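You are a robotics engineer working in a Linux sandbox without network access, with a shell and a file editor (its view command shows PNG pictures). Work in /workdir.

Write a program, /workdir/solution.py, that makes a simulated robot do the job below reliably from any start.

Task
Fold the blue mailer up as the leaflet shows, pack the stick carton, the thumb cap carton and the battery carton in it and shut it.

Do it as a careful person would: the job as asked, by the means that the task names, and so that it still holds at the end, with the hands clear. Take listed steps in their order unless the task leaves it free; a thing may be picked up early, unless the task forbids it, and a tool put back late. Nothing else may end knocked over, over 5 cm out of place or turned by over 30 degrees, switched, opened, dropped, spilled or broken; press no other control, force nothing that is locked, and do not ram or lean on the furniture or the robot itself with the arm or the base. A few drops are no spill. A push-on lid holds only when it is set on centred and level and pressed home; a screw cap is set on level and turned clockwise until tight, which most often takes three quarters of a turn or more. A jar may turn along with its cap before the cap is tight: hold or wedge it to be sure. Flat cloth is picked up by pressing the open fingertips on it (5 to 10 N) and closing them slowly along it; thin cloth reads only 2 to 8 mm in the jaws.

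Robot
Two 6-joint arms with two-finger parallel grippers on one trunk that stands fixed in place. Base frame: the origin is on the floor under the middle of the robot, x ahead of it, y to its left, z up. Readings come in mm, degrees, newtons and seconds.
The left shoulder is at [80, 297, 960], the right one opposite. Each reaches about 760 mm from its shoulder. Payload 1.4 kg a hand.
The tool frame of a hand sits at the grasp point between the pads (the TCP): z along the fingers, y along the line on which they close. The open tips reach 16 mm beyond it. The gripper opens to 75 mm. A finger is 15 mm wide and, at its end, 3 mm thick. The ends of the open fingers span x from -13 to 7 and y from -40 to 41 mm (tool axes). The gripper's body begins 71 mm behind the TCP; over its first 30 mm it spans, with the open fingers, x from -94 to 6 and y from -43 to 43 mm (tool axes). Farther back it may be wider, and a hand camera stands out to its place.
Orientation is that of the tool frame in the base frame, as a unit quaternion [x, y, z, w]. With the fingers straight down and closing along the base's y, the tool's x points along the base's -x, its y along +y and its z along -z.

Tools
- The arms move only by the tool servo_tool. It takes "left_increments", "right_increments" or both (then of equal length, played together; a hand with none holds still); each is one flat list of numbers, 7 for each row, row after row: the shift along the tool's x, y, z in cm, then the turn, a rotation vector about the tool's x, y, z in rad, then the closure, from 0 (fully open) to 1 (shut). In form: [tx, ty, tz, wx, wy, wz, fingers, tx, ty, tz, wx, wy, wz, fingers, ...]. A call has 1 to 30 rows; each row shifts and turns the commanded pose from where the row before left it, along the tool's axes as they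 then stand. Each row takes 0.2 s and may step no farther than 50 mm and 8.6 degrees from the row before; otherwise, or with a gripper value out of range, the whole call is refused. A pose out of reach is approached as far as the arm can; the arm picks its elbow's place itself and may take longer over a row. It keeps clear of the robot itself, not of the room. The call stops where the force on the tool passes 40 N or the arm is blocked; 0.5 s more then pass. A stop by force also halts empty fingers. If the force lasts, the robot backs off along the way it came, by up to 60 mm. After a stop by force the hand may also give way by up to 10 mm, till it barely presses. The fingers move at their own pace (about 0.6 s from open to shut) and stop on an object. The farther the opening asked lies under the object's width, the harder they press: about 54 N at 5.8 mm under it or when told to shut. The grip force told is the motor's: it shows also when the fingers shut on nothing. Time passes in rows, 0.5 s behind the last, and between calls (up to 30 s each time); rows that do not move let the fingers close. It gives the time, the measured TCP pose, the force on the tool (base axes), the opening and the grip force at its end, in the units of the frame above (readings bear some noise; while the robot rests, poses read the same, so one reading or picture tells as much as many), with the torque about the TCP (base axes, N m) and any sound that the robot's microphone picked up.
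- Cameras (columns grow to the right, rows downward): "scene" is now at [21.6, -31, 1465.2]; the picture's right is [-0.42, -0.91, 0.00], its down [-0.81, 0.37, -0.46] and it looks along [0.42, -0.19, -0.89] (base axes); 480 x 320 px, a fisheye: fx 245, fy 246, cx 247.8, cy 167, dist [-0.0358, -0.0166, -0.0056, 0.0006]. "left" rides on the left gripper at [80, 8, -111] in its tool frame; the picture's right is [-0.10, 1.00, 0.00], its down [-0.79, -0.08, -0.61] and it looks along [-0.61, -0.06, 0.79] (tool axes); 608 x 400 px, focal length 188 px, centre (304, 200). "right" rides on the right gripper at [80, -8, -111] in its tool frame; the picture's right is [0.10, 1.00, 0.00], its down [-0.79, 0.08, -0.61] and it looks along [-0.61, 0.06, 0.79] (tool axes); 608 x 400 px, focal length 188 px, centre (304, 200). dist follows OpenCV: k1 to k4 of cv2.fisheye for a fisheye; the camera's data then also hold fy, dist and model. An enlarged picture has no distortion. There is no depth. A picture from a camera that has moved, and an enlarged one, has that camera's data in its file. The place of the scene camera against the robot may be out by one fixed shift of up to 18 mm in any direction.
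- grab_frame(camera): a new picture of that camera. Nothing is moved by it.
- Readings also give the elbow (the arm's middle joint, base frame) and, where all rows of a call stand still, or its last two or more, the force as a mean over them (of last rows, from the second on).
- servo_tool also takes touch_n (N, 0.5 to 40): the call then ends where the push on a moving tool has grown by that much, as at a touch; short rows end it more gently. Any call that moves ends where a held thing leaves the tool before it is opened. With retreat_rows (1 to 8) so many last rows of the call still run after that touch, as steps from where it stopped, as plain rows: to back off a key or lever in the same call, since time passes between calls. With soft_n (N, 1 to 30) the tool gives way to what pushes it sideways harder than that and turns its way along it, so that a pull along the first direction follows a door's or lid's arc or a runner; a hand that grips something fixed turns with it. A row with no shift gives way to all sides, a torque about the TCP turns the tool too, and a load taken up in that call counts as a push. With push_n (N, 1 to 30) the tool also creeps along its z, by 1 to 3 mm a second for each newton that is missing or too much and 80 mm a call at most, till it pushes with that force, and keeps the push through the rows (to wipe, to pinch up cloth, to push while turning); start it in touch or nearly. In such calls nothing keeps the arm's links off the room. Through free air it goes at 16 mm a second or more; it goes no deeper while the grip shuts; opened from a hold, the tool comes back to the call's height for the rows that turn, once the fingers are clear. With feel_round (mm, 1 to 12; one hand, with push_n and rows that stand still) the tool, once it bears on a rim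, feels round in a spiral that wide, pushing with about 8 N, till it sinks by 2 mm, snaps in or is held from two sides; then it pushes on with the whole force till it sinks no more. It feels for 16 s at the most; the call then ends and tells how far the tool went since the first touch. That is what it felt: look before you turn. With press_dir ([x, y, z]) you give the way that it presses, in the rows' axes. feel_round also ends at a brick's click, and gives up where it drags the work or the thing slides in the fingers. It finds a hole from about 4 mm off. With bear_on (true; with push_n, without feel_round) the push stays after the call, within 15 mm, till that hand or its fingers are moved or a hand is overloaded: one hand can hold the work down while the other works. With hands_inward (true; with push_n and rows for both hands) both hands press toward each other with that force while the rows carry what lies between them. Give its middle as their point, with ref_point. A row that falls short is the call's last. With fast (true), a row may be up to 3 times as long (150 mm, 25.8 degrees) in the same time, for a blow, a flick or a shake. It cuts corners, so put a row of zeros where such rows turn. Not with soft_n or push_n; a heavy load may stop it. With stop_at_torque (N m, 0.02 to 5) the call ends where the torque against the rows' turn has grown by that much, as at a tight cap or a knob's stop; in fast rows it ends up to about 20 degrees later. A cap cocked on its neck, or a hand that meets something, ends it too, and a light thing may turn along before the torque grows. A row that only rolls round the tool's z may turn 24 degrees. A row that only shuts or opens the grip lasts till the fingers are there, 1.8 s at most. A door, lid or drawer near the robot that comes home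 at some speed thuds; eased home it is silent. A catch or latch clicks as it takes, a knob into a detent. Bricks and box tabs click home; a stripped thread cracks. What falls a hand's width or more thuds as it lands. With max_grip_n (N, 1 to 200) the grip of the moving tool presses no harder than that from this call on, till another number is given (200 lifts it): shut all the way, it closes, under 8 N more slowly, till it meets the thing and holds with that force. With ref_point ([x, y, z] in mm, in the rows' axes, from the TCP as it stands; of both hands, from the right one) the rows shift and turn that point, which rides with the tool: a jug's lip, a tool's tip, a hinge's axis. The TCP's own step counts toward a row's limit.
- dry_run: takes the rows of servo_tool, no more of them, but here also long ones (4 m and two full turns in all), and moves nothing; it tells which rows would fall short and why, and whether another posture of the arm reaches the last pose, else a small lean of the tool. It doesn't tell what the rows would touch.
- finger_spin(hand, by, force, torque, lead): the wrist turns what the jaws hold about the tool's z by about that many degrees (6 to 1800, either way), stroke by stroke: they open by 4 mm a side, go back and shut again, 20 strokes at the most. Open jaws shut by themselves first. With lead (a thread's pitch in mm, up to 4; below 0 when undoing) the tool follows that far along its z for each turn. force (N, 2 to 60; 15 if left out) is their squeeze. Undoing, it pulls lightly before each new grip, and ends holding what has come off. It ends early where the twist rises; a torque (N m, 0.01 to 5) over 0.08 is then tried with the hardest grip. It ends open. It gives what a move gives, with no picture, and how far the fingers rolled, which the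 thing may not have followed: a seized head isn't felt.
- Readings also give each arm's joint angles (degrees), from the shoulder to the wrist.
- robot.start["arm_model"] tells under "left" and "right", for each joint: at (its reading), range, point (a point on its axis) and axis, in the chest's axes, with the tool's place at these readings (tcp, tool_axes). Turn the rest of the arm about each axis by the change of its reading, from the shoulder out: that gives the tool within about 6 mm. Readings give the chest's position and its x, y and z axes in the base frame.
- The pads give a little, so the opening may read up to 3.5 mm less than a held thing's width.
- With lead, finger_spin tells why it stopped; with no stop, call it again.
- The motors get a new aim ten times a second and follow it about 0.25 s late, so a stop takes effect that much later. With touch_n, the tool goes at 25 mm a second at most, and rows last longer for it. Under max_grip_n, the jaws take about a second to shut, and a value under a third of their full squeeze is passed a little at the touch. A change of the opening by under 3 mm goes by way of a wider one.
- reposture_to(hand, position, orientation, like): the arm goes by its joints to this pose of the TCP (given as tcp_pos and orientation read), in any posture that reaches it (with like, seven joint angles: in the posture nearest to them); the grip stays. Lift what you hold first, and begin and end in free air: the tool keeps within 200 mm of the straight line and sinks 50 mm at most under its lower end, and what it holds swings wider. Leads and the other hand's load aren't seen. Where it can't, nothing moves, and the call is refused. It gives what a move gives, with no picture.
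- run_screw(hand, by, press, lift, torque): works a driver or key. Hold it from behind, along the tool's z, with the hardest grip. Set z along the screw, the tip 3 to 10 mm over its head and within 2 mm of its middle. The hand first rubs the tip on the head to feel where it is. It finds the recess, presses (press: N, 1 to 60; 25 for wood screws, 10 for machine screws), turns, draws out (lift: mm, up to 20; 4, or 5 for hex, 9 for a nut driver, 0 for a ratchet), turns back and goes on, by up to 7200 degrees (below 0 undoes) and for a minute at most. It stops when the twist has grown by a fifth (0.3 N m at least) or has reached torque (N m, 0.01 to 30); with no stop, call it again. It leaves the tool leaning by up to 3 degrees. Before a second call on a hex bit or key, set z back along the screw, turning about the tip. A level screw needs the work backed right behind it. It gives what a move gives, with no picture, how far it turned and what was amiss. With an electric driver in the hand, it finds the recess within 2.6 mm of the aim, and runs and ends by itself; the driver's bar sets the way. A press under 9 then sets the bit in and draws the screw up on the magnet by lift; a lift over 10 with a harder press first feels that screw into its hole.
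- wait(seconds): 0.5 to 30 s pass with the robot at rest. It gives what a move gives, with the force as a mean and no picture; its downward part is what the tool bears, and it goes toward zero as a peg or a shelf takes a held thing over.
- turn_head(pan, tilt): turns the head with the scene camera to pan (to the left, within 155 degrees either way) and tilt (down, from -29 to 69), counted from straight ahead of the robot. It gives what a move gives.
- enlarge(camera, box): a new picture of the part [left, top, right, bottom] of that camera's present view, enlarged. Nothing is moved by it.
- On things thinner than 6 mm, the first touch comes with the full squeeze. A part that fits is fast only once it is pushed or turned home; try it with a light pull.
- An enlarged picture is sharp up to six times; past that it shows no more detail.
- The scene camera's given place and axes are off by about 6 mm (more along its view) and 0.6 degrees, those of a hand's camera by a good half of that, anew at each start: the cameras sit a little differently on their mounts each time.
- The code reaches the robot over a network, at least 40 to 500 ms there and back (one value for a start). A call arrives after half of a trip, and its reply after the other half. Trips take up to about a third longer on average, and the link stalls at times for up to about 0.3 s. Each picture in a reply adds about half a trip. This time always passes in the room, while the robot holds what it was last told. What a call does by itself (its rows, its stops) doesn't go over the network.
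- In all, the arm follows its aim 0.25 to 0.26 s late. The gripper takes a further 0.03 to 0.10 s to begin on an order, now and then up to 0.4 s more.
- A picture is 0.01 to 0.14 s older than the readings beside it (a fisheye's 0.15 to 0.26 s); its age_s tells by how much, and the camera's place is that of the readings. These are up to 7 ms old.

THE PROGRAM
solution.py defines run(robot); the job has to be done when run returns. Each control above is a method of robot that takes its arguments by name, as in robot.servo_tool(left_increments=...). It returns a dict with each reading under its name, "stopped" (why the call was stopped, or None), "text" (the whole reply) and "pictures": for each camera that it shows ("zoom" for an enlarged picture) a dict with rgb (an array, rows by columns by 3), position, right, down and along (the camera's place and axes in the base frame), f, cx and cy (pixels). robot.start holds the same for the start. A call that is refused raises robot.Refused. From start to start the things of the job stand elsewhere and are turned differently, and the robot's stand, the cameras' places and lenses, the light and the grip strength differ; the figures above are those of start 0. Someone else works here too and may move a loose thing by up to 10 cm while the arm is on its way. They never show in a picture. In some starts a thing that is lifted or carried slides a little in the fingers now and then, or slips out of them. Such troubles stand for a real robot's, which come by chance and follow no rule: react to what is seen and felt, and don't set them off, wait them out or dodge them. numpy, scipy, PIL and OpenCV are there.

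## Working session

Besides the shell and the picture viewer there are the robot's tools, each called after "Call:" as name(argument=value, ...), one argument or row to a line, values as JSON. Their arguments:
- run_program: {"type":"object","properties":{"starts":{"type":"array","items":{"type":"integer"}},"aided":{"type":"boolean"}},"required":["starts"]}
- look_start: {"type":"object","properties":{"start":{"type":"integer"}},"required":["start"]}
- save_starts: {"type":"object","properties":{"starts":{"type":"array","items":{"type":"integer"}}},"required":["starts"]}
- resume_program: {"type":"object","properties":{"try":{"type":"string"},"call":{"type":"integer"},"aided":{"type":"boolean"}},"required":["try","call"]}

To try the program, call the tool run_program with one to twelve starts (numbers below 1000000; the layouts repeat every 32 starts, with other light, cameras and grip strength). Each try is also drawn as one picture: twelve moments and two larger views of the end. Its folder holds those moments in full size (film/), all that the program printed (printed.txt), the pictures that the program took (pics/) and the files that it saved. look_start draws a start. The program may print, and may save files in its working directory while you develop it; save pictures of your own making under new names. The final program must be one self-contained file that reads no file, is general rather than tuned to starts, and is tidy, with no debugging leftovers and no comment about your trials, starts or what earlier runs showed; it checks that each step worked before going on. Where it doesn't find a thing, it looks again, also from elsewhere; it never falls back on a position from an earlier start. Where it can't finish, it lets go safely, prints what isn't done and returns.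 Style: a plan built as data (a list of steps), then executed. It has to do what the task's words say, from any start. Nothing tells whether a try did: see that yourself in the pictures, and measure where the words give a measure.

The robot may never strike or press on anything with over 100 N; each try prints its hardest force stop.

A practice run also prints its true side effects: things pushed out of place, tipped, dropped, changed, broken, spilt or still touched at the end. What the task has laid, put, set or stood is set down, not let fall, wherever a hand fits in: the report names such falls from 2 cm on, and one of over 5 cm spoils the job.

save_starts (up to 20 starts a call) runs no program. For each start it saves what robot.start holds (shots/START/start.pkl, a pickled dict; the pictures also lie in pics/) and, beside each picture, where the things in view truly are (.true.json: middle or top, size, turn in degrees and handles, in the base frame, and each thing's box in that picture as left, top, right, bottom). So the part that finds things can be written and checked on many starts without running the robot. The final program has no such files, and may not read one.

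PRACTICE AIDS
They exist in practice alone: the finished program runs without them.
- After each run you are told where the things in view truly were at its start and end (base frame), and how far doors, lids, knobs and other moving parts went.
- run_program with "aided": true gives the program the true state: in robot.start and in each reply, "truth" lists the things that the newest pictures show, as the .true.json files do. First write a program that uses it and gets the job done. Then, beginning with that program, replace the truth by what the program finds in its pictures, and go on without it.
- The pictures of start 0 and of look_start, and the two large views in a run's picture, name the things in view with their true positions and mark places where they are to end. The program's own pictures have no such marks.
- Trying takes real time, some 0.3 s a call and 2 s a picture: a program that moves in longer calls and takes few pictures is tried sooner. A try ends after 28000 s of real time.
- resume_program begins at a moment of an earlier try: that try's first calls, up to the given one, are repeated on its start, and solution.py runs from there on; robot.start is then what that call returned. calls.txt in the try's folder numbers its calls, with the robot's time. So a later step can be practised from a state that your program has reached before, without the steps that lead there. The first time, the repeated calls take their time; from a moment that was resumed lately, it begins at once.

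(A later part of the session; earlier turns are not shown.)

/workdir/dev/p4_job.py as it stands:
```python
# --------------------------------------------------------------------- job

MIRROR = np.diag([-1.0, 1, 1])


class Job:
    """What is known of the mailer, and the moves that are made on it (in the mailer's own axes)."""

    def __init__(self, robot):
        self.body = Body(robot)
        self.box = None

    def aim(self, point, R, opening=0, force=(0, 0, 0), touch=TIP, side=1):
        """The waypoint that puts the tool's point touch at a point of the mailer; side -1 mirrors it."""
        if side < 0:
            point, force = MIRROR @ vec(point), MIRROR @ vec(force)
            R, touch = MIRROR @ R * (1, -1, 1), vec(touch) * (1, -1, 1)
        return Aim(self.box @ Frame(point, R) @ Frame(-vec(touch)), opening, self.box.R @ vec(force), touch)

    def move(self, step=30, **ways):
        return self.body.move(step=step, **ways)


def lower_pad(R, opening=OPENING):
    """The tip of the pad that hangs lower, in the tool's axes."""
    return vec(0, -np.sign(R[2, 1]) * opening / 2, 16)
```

```bash
cd /workdir; cat src/p2_vision.py
```

```text
# ------------------------------------------------------ the mailer's shape

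BOARD = 3.0
MIRROR = np.diag([-1.0, 1, 1])
SIDES = {"right": 1, "left": -1}


def hinge(point, axis, angle):
    return Frame(point, turn(axis * angle)) @ Frame(-vec(point))


class Panel:
    """One piece of the blank between creases. The mailer's axes: x to the right, y toward the lid, z up."""

    def __init__(self, parent, outline):
        """The outline runs from one end of the crease round to the other, with the card on its left."""
        self.parent, self.outline = parent, np.array(outline, np.float32)
        self.pivot = vec(outline[0], BOARD / 2)
        self.axis = unit(vec(outline[-1], BOARD / 2) - self.pivot) * -1
        self.low = self.outline.min(0) - 2
        self.mask = np.zeros(np.int32(self.outline.max(0) - self.low + 4)[::-1], np.uint8)
        cv2.fillPoly(self.mask, [np.int32(np.round(self.outline - self.low))], 1)

    def covers(self, points):
        cells = np.clip(np.round(points[..., :2] - self.low), 0, np.array(self.mask.shape[::-1]) - 1).astype(int)
        return self.mask[cells[..., 1], cells[..., 0]] > 0

    def find_cut_edges(self, others):
        """Points along the edges that join no other panel, each with its outward direction and its length."""
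        found = []
        for a, b in zip(self.outline, np.roll(self.outline, -1, 0)):
            length = np.linalg.norm(b - a)
            count, out = int(np.ceil(length / 4)), vec((b - a)[1], (a - b)[0], 0) / length
            for point in (vec(a + (b - a) * (i + 0.5) / count, BOARD / 2) for i in range(count)):
                if not any(other.covers(point + 0.9 * out) for other in others):
                    found.append(vec(point, out * length / count))
        self.edge, self.out = np.split(np.reshape(found, (-1, 6)), 2, axis=1)


def mailer_panels():
    def mirrored(half):
        return [(-x, y) for x, y in half[::-1]]

    ear = [(85, 54.5), (128, 54.5), (132, 58), (132, 104), (107, 118.5), (85, 120)]
    front = [(0.1, -111.5), (7.4, -114.6), (10.5, -122.3), (85, -122.3), (85, -51.5)]
    tuck = [(72, 221.9)] + [(50 + 22 * cos(a), 263.7 + 22 * sin(a)) for a in np.linspace(0, 90, 5)]
    shapes = {"base": (None, [(88.2, -51.5), (88.2, 51.5), (-88.2, 51.5), (-88.2, -51.5)]),
              "front": ("base", mirrored(front) + front),
              "back": ("base", [(85, 51.5), (85, 122.3), (-85, 122.3), (-85, 51.5)]),
              "lid": ("back", [(76.7, 122.3), (76.7, 221.9), (-76.7, 221.9), (-76.7, 122.3)]),
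              "tuck": ("lid", tuck + mirrored(tuck))}
    sided = {"front ear": ("front", [(x, -y) for x, y in ear[::-1]]), "back ear": ("back", ear),
             "wall": ("base", [(88.2, -53), (159.3, -53), (159.3, 53), (88.2, 53)]),
             "top": ("wall", [(159.3, -48.5), (166.1, -48.3), (166.1, 48.3), (159.3, 48.5)]),
             "inner": ("top", [(166.1, -48.3), (235, -45.5), (235, 45.5), (166.1, 48.3)]),
             "wing": ("lid", [(76.7, 124.5), (88, 125.5), (100, 130), (112, 137.5), (125, 149.5), (138.5, 166),
                              (138.5, 192.5), (76.7, 214)])}
    for hand, side in SIDES.items():
        for name, (parent, outline) in sided.items():
            shapes[f"{hand} {name}"] = (f"{hand} {parent}" if parent in sided else parent,
                                        outline if side > 0 else mirrored(outline))
    panels = {name: Panel(*shape) for name, shape in shapes.items()}
    for panel in panels.values():
        panel.find_cut_edges([other for other in panels.values() if other is not panel])
    return panels


PANELS = mailer_panels()


def panel_frames(box, angles):
    """Where each panel lies, as a placement of the flat blank."""
    frames = {}
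    for name, panel in PANELS.items():
        frames[name] = frames[panel.parent] @ hinge(panel.pivot, panel.axis, angles[name]) if panel.parent else box
    return frames


# ------------------------------------------------------------------ vision

CARD_COLOUR = vec(60, 87, 118)


class View:
    """A picture with its camera, its colours balanced so that the mailer's card has its usual blue."""

    def __init__(self, data, error, gain):
        self.f, self.scale = data["f"], vec(data["f"], data.get("fy", data["f"]))
        self.centre = vec(data["cx"], data["cy"])
        self.dist = data["dist"] if data.get("model") == "fisheye" else None
        axes = Rotation.from_matrix(np.column_stack([data["right"], data["down"], data["along"]])).as_matrix()
        self.frame = error @ Frame(data["position"], axes)
        self.rgb = cv2.GaussianBlur(data["rgb"].astype(np.float32), (0, 0), 0.7)
        self.balance(gain)

    def balance(self, gain):
        self.rgb *= gain
        self.blue = self.contrast(2, 0)

    def contrast(self, first, second):
        a, b = self.rgb[..., first], self.rgb[..., second]
        return (a - b) / (a + b + 25)

    def project(self, points):
        c = (np.asarray(points, float) - self.frame.p) @ self.frame.R
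        if self.dist is None:
            gain = 1 / np.maximum(c[..., 2:], 1e-3)
        else:
            r = np.linalg.norm(c[..., :2], axis=-1, keepdims=True) + 1e-9
            angle = np.arctan2(r, c[..., 2:])
            gain = angle * np.polyval([*self.dist[::-1], 1], angle ** 2) / r
        return self.centre + self.scale * gain * c[..., :2]

    def sample(self, image, points):
        pixels = np.atleast_3d(self.project(points).T).T
        grid = (np.clip(pixels, -1e4, 1e4) - 0.5).astype(np.float32)
        return cv2.remap(image, grid[..., 0], grid[..., 1], cv2.INTER_LINEAR).reshape(points.shape[:-1] + image.shape[2:])

    def fill(self, canvas, points):
        cv2.fillPoly(canvas, [np.int32((np.clip(self.project(points), -1e4, 1e4) - 0.5) * 16)], 1, shift=4)

    def card_gain(self):
        """The colour gains that would give the blue card in this picture its usual colour."""
        card = self.rgb[self.blue > 0.15]
        return CARD_COLOUR / np.median(card, 0) if len(card) > 300 else np.ones(3)

    def robot(self):
        """The wide grey patches of the picture."""
        grey = np.uint8((self.blue > -0.2) & (self.blue < 0.11) & (self.contrast(1, 0) < 0.11))
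        return cv2.dilate(cv2.morphologyEx(grey, cv2.MORPH_OPEN, np.ones((7, 7))), np.ones((5, 5))) > 0

    def wood(self):
        return (self.blue < -0.2) & (self.contrast(0, 1) < 0.21) & (self.contrast(0, 1) > 0) & (self.rgb[..., 0] > 80)

    def carton(self, colour):
        if colour == "orange":
            return self.contrast(0, 1) > 0.23
        if colour == "green":
            return (self.contrast(1, 0) > 0.1) & (self.contrast(1, 2) > 0.06)
        return (np.abs(self.blue) < 0.15) & (self.rgb.min(2) > 120)

    def card(self):
        """From 1 on blue card to -1 off it, and 0 where the robot hides the view."""
        blue = np.minimum(self.blue - 0.13, 2 * self.contrast(2, 1) - 0.05)
        return np.clip(blue / 0.1, -1, 1) * ~self.robot()


def climb(score, start, steps, rounds=4):
    """The best values near start, found by steps along each in turn that are halved from round to round."""
    best, top, steps = vec(start), score(vec(start)), np.diag(vec(steps))
    for _ in range(rounds):
        for _ in range(8):
            before = top
            for step in steps:
                for trial in (best + step, best - step):
                    value = score(trial)
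                    if value > top:
                        best, top = trial, value
                        break
            if top == before:
                break
        steps = steps / 2
    return best, top


def draw_mailer(view, frames, shape):
    """The blue faces that the camera sees, as a mask; and the cut edges that it sees, with their areas in pixels."""
    canvas, points, areas, owners = np.zeros(shape, np.float32), [], [], []
    eyes = {name: frame.inverse()(view.frame.p) for name, frame in frames.items()}
    for name, panel in PANELS.items():
        height = np.full((len(panel.outline), 1), BOARD * (eyes[name][2] > 0))
        view.fill(canvas, frames[name](np.hstack([panel.outline, height])))
        sight = eyes[name] - panel.edge
        points.append(frames[name](panel.edge))
        areas.append(BOARD * view.f ** 2 * (sight * panel.out).sum(1) / np.linalg.norm(sight, axis=1) ** 3)
        owners += [name] * len(sight)
    points, areas, owners = np.vstack(points), np.concatenate(areas), np.array(owners)
    points, areas, owners = points[areas > 0], areas[areas > 0], owners[areas > 0]
    for name, panel in PANELS.items():
        local = frames[name].inverse()(points)
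        share = (BOARD / 2 - local[:, 2]) / (eyes[name][2] - local[:, 2] + 1e-9)
        crossing = local + share[:, None] * (eyes[name] - local)
        areas = areas * ~((share > 0.002) & (share < 1) & panel.covers(crossing) & (owners != name))
    return canvas, points, areas


def mailer_match(view, card, box, angles):
    """How many more blue pixels than others the mailer's faces cover, were it so placed and folded."""
    canvas, points, areas = draw_mailer(view, panel_frames(box, angles), card.shape)
    return float(np.vdot(canvas, card) - areas @ (view.sample(canvas, points) * view.sample(card, points)))


def fit_mailer(view, box, angles, doubts):
    """Fit the mailer's place and the angles named in doubts (each with its range) to a picture."""
    card, names = view.card().astype(np.float32), list(doubts)

    def state(values):
        return box @ level_frame(*values[:2], 0, values[2]), {**angles, **dict(zip(names, values[3:]))}

    def score(values):
        return mailer_match(view, card, *state(values)) - 0.5 * np.abs(values - expected).sum()

    expected = vec(0, 0, 0, [angles[name] for name in names])
    best = expected
    for steps in (vec(8, 8, 3, [8] * len(names)), vec(2, 2, 0.8, [3] * len(names))):
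        best, _ = climb(score, best, steps, 2)
        for i, name in enumerate(names):
            best = max([best] + [vec(best[:3 + i], angle, best[4 + i:]) for angle in np.arange(*doubts[name], 3)],
                       key=score)
    box, angles = state(climb(score, best, vec(1, 1, 0.4, [1.5] * len(names)), 2)[0])
    canvas = draw_mailer(view, panel_frames(box, angles), card.shape)[0]
    wrong = cv2.morphologyEx(np.uint8(card * (1 - 2 * canvas) > 0.5), cv2.MORPH_OPEN, np.ones((6, 6)))
    return box, angles, wrong.sum() * (np.linalg.norm(box.p - view.frame.p) / view.f) ** 2


def find_edges(view, points, normals, reach):
    """For each model point: its pixel, the outward direction, how far off blue meets wood, and if it does."""
    pixels = view.project(points)
    along = view.project(points + 0.5 * np.cross(Z, normals)) - pixels
    out = along[:, ::-1] * (1, -1) / (np.linalg.norm(along, axis=1, keepdims=True) + 1e-9)
    out *= np.sign(((view.project(points + 0.5 * normals) - pixels) * out).sum(1, keepdims=True))
    steps = np.arange(-reach - 3, reach + 3.01, 0.5)
    grid = (np.clip(pixels[:, None] + out[:, None] * steps[:, None], -1e4, 1e4) - 0.5).astype(np.float32)
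    blue = cv2.remap(view.blue, grid[..., 0], grid[..., 1], cv2.INTER_LINEAR)
    drop = (blue[:, 4:-8] - blue[:, 8:-4]) * (blue[:, :-12] > 0.12) * (blue[:, 12:] < -0.05)
    drop *= 1 - 0.5 * (steps[6:-6] / reach) ** 2
    best = np.clip(drop.argmax(1), 1, drop.shape[1] - 2)
    before, peak, after = (drop[np.arange(len(best)), best + i] for i in (-1, 0, 1))
    fine = 0.25 * (before - after) / np.minimum(before - 2 * peak + after, -1e-3) * (before > 0) * (after > 0)
    ahead = (points - view.frame.p) @ view.frame.R[:, 2] > 20
    return pixels, out, steps[6:-6][best] + np.clip(fine, -0.5, 0.5), (peak > 0.1) & ahead


def fit_flat(view, blank, reaches=(45, 45, 30, 20, 12, 8, 5, 4, 3, 3)):
    """Lay the flat blank's outline on a picture: its frame, the fit's information and the edge points met."""
    points = np.vstack([panel.edge for panel in PANELS.values()])
    normals = np.vstack([panel.out for panel in PANELS.values()])
    normals /= np.linalg.norm(normals, axis=1, keepdims=True)
    free = ~np.any([panel.covers(points + 4 * normals) for panel in PANELS.values()], axis=0)
    points, normals = points[free] + Z * BOARD / 2, normals[free]
    for reach in reaches:
        placed = blank(points)
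        pixels, out, miss, found = find_edges(view, placed, normals @ blank.R.T, reach)
        if found.sum() < 20:
            return blank, np.zeros((6, 6)), 0
        moves = [axis for axis in np.eye(3)] + [np.cross(axis, placed - blank.p) / 100 for axis in np.eye(3)]
        J = np.column_stack([((view.project(placed + 0.1 * m) - pixels) * out).sum(1) * 10 for m in moves])
        change = np.zeros(6)
        for _ in range(6):
            weight = found / (1 + ((miss - J @ change) / max(0.5, reach / 6)) ** 2)
            information = (J.T * weight) @ J
            change = np.linalg.solve(information + np.eye(6) * 0.003 * reach, (J.T * weight) @ miss)
        blank = Frame(blank.p + change[:3], turn(np.degrees(change[3:] / 100)) @ blank.R)
    return blank, information, int((found & (np.abs(miss - J @ change) < 1)).sum())


class Table:
    """The table top as a map seen from above, in square cells."""

    CELL, CORNER, SHAPE = 4, vec(100, -500), (225, 300)

    def __init__(self, height):
        self.height = height
        cells = np.moveaxis(np.indices(self.SHAPE), 0, -1)
        self.points = np.dstack([self.CORNER + self.CELL * cells, np.full(self.SHAPE, height)])
        self.top, self.front, self.right = None, None, None

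    def seen(self, view, mask, above=0):
        return view.sample(mask.astype(np.float32), self.points + above * Z)

    def fill(self, canvas, points):
        cv2.fillPoly(canvas, [np.int32((points[:, :2] - self.CORNER)[:, ::-1] / self.CELL * 16)], 1, shift=4)

    def under_blank(self, blanks):
        canvas = np.zeros(self.SHAPE, np.uint8)
        for blank in blanks:
            for panel in PANELS.values():
                self.fill(canvas, blank(np.pad(panel.outline, ((0, 0), (0, 1)))))
        return canvas

    def find_blank(self, view):
        """Roughly where the flat blank lies, or None."""
        weights, pad = self.seen(view, view.card()), 80
        middle = self.points[pad, pad]
        padded, found = np.pad(weights, pad), []
        for yaw in range(-180, 180, 4):
            shape = self.under_blank([level_frame(*middle, yaw)])[:2 * pad + 1, :2 * pad + 1].astype(np.float32)
            _, best, _, (column, row) = cv2.minMaxLoc(cv2.matchTemplate(padded, shape, cv2.TM_CCORR))
            found.append((best / shape.sum(), yaw, row, column))
        share, yaw, row, column = max(found)
        return level_frame(*self.points[row, column], yaw) if share > 0.5 else None

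    def measure(self, view):
        """Find the free table top and its front and right edges."""
        wood = cv2.morphologyEx(np.uint8(self.seen(view, view.wood()) > 0.5), cv2.MORPH_OPEN, np.ones((3, 3)))
        _, labels, stats, _ = cv2.connectedComponentsWithStats(wood)
        rows, columns = np.nonzero(wood * (stats[labels, cv2.CC_STAT_AREA] > 600))
        if len(rows) < 2000:
            raise Failed("the table is not in sight")
        self.front = self.points[np.argmax(np.bincount(rows) > 20), 0, 0]
        self.right = self.points[0, np.argmax(np.bincount(columns) > 20), 1]
        self.top = np.zeros(self.SHAPE, np.uint8)
        for column in set(columns):
            self.top[rows.min():rows[columns == column].max() + 1, column] = 1

    def find_carton(self, view, carton):
        """Roughly where a carton lies: a spot of its colour with table or mailer round it; or None."""
        def mean(image, width):
            return cv2.blur(image, (width // self.CELL,) * 2)

        colour = self.seen(view, view.carton(carton.colour), carton.size[2])
        ground = self.seen(view, view.wood() | (view.blue > 0.15))
        score = (mean(colour, 36) - 2 * mean(colour, 108)) * (mean(ground, 108) > 0.25) * self.top
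        _, best, _, (column, row) = cv2.minMaxLoc(score)
        return self.points[row, column] if best > 0.15 else None


class Carton:
    """One of the cartons to be packed; its frame has x along its length and lies under its middle."""

    def __init__(self, name, colour, size, bed):
        self.name, self.colour, self.size, self.bed = name, colour, vec(size), vec(bed)
        self.frame = None

    def corners(self, frame, grown=0):
        signs = np.array([(x, y, z) for x in (-0.5, 0.5) for y in (-0.5, 0.5) for z in (0, 1)])
        return frame(signs * (self.size + vec(grown, grown, 0) * 2))

    def fit(self, view, near):
        """Find the carton in a picture, about a point under it; its frame, or None if it is not there."""
        own = cv2.morphologyEx(np.uint8(view.carton(self.colour)), cv2.MORPH_CLOSE, np.ones((7, 7))) > 0
        weights = np.where(own, 1, -1.0 * (view.wood() | (view.blue > 0.15))).astype(np.float32)

        def mask(values):
            canvas = np.zeros(own.shape, np.float32)
            pixels = (view.project(self.corners(level_frame(*values[:2], near[2], values[2]))) - 0.5) * 16
            return cv2.fillConvexPoly(canvas, cv2.convexHull(np.int32(np.clip(pixels, -1e5, 1e5))), 1, shift=4)

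        best, top = max((climb(lambda values: np.vdot(mask(values), weights), (*near[:2], yaw), (10, 10, 12), 5)
                         for yaw in (0, 45, 90, 135)), key=lambda found: found[1])
        return level_frame(*best[:2], near[2], best[2]) if top > 0.45 * mask(best).sum() > 0 else None
```

```bash
cd /workdir; cat src/p3_calib.py src/p4_job.py src/dbg.py; cat /tmp/probe.py
```

```text
# ------------------------------------------------------------- calibration

ERROR_SPREAD = np.repeat([15, 1.2, 2.5, 2.5, 3.5, 0.35], 3)
OUTLOOKS = ((0, 0, 10), (-80, 90, 35), (80, -90, 35), (0, 0, 45), (-80, -90, 20), (0, 180, 15), (80, 90, 20))


def calibrate(arm):
    """Fit the arm's errors to where its camera saw the blank from several poses."""
    def misses(errors):
        terms = [errors / ERROR_SPREAD]
        for blank, reading, seen, root in arm.sightings:
            expected = arm.true_tool(reading, errors) @ arm.mount_error(errors) @ seen
            terms.append(root @ vec(expected.p - blank.p, np.radians(turn_of(expected.R @ blank.R.T)) * 100))
        return np.concatenate(terms)
    arm.errors = least_squares(misses, arm.errors, x_scale=ERROR_SPREAD, loss="soft_l1", f_scale=2).x
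    arm.aim = Aim(arm.true_tool(chain(arm.hand, arm.joints)[0], arm.errors), arm.aim.opening)


def sight_blank(body, arm, blank):
    """Note where the hand's camera sees the blank, and how surely, and calibrate the arm anew."""
    seen, information, count = fit_flat(body.balanced_picture(arm.hand), blank)
    if count < 85:
        return
    lever = np.eye(6)
    lever[:3, 3:] = np.cross(np.eye(3), blank.p - arm.tool.p).T / 100
    spread = np.linalg.inv(information / 2.5 + 1e-6 * np.eye(6)) + lever @ np.diag([0.25] * 3 + [0.06] * 3) @ lever.T
    arm.sightings.append((blank, arm.reading, arm.reading.inverse() @ arm.camera_error().inverse() @ seen,
                          np.linalg.cholesky(np.linalg.inv(spread)).T))
    calibrate(arm)


def outlook(arm, blank, roll, azimuth, tilt):
    """A pose over the blank with this roll and lean, as near its middle as the arm reaches; or None."""
    side = HANDS[arm.hand]
    for back in np.arange(0, 0.6, 0.06):
        place = blank((0, 20, 90))
        place[:2] += back * (shoulder(arm.hand) - place)[:2]
        out = heading(place - shoulder(arm.hand))
        aim = Aim(Frame(place, tool_axes(lean(out + side * azimuth, tilt), turn(Z * (out + side * roll)) @ -X)))
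        if arm.margin([aim]) > 6:
            return aim
    return None


# --------------------------------------------------------------------- job

class Hand:
    """One hand at work on the mailer. Poses are written for the right hand and mirrored for the left."""

    def __init__(self, job, name):
        self.job, self.name, self.side = job, name, SIDES[name]
        self.arm, self.hold = job.body.arms[name], None

    @property
    def other(self):
        return self.job.left if self.side > 0 else self.job.right

    def aim(self, point, R, opening=0, force=(0, 0, 0), touch=TIP):
        """The waypoint that puts the tool's point touch at a point of the mailer."""
        if self.side < 0:
            point, force = MIRROR @ vec(point), MIRROR @ vec(force)
            R, touch = MIRROR @ R * (1, -1, 1), vec(touch) * (1, -1, 1)
        box = self.job.box
        return Aim(box @ Frame(point, R) @ Frame(-vec(touch)), opening, box.R @ vec(force), touch)

    def go(self, aims, step=30, grip=None):
        self.job.body.move({self.name: aims}, step, grip)

    def swing(self, aim):
        return self.arm.swing(aim)

    def parking(self):
        return self.swing(Aim(Frame((270, -400 * self.side, 970), tool_axes(-Z, -X))))

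    def park(self):
        self.go(self.parking())


class Job:
    """The robot and what it knows of the table, the mailer and the cartons."""

    def __init__(self, robot):
        self.body = Body(robot)
        self.right, self.left = Hand(self, "right"), Hand(self, "left")
        self.table, self.box = Table(USUAL_TABLE), None
        self.angles = dict.fromkeys(PANELS, 0.0)
        self.cartons = [Carton("thumb cap carton", "green", (52, 40, 16), (-30, 5, 3)),
                        Carton("battery carton", "white", (56, 36, 16), (29, 5, 3)),
                        Carton("stick carton", "orange", (62, 36, 17), (0, 5, 19))]

    def park_both(self):
        self.body.move({hand.name: hand.parking() for hand in (self.left, self.right)})

    def look_at_blank(self):
        """Find the flat blank. Its known size and its lying level correct the head's camera."""
        for attempt in range(3):
            if attempt or self.box is None:
                self.box = self.table.find_blank(self.body.picture("scene"))
            if self.box is not None:
                seen, _, count = fit_flat(self.body.close_up(self.box((0, 60, 0)), 290), self.box)
                if count > 250:
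                    self.box = level_frame(*seen.p[:2], self.table.height, heading(seen.R[:, 0]))
                    self.body.correct_head(self.box @ seen.inverse())
                    return
        raise Failed("the flat blank is not in sight")

    def look_for(self, carton):
        """Find a carton on the table."""
        near = self.table.find_carton(self.body.picture("scene"), carton)
        carton.frame = None if near is None else carton.fit(self.body.close_up(near, 130), near)
        if carton.frame is None:
            raise Failed(f"the {carton.name} is not in sight")


USUAL_TABLE = 740.0


# ================================================================== DEBUG
import pickle,base64,sys,time as _time
np.set_printoptions(precision=1,suppress=True,linewidth=170)
def short(n): return ''.join(w[0] for w in n.split()[2:]).upper()+('id' if n.endswith('lid') else '')
def tangles(truth):
    o=[];m=''
    for t in truth or []:
        if t['name']=='blue mailer': m=f"M({t['centre'][0]:.0f},{t['centre'][1]:.0f},{t['centre'][2]:.0f}) {t['yaw']:.0f} t{t['tilt']:.0f} "
        if 'now' in t and abs(t['now'])>2.5: o.append(short(t['name'])+f"={t['now']:.0f}")
    return m+' '.join(sorted(o))
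def tthing(name): return ([t for t in SPY.truth or [] if t['name']==name] or [None])[0]
class Spy:
    def __init__(s,r): s.r=r; s.start=r.start; s.truth=r.start.get('truth'); s.n=0
    def __getattr__(s,k):
        def f(**kw):
            s.n+=1; r=getattr(s.r,k)(**kw)
            [print('   >>',s.n,l[:150]) for l in r.get('text','').splitlines() if k=='servo_tool' and not l.startswith(('left_','right_','chest','head','time','stops so'))]
            s.truth=r.get('truth',s.truth); return r
        return f
def run(robot):
    global SPY
    SPY=Spy(robot); j=Job(SPY); b=j.body; t0=_time.time()
    j.park_both(); b.face(3,62); j.look_at_blank(); t=tthing('blue mailer')
    wide=b.picture('scene'); j.table.measure(wide)
    pickle.dump((SPY.r.grab_frame(camera='scene'),b.head_error.p,b.head_error.R,b.gains['scene']),open('wide.pkl','wb'))
    off=j.box.p-t['centre']; back=[j.table.points[np.nonzero(j.table.top[:,int((y+500)/4)])[0].max(initial=0),0,0] for y in (0,60,120,180)]
    print('blank',j.box.p,'off',off,round(wrap(heading(j.box.R[:,0])-t['yaw']),1),'head',turn_of(b.head_error.R),'edges',j.table.front,j.table.right,'back',vec(back))
    for c in j.cartons:
        try: j.look_for(c); t=tthing(c.name); print('  ',c.colour,(c.frame.p-t['centre']-off)[:2],round(wrap(heading(c.frame.R[:,0])-t['yaw'],180),1))
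        except Failed as e: print('  ',e)
    print(round(_time.time()-t0))
```

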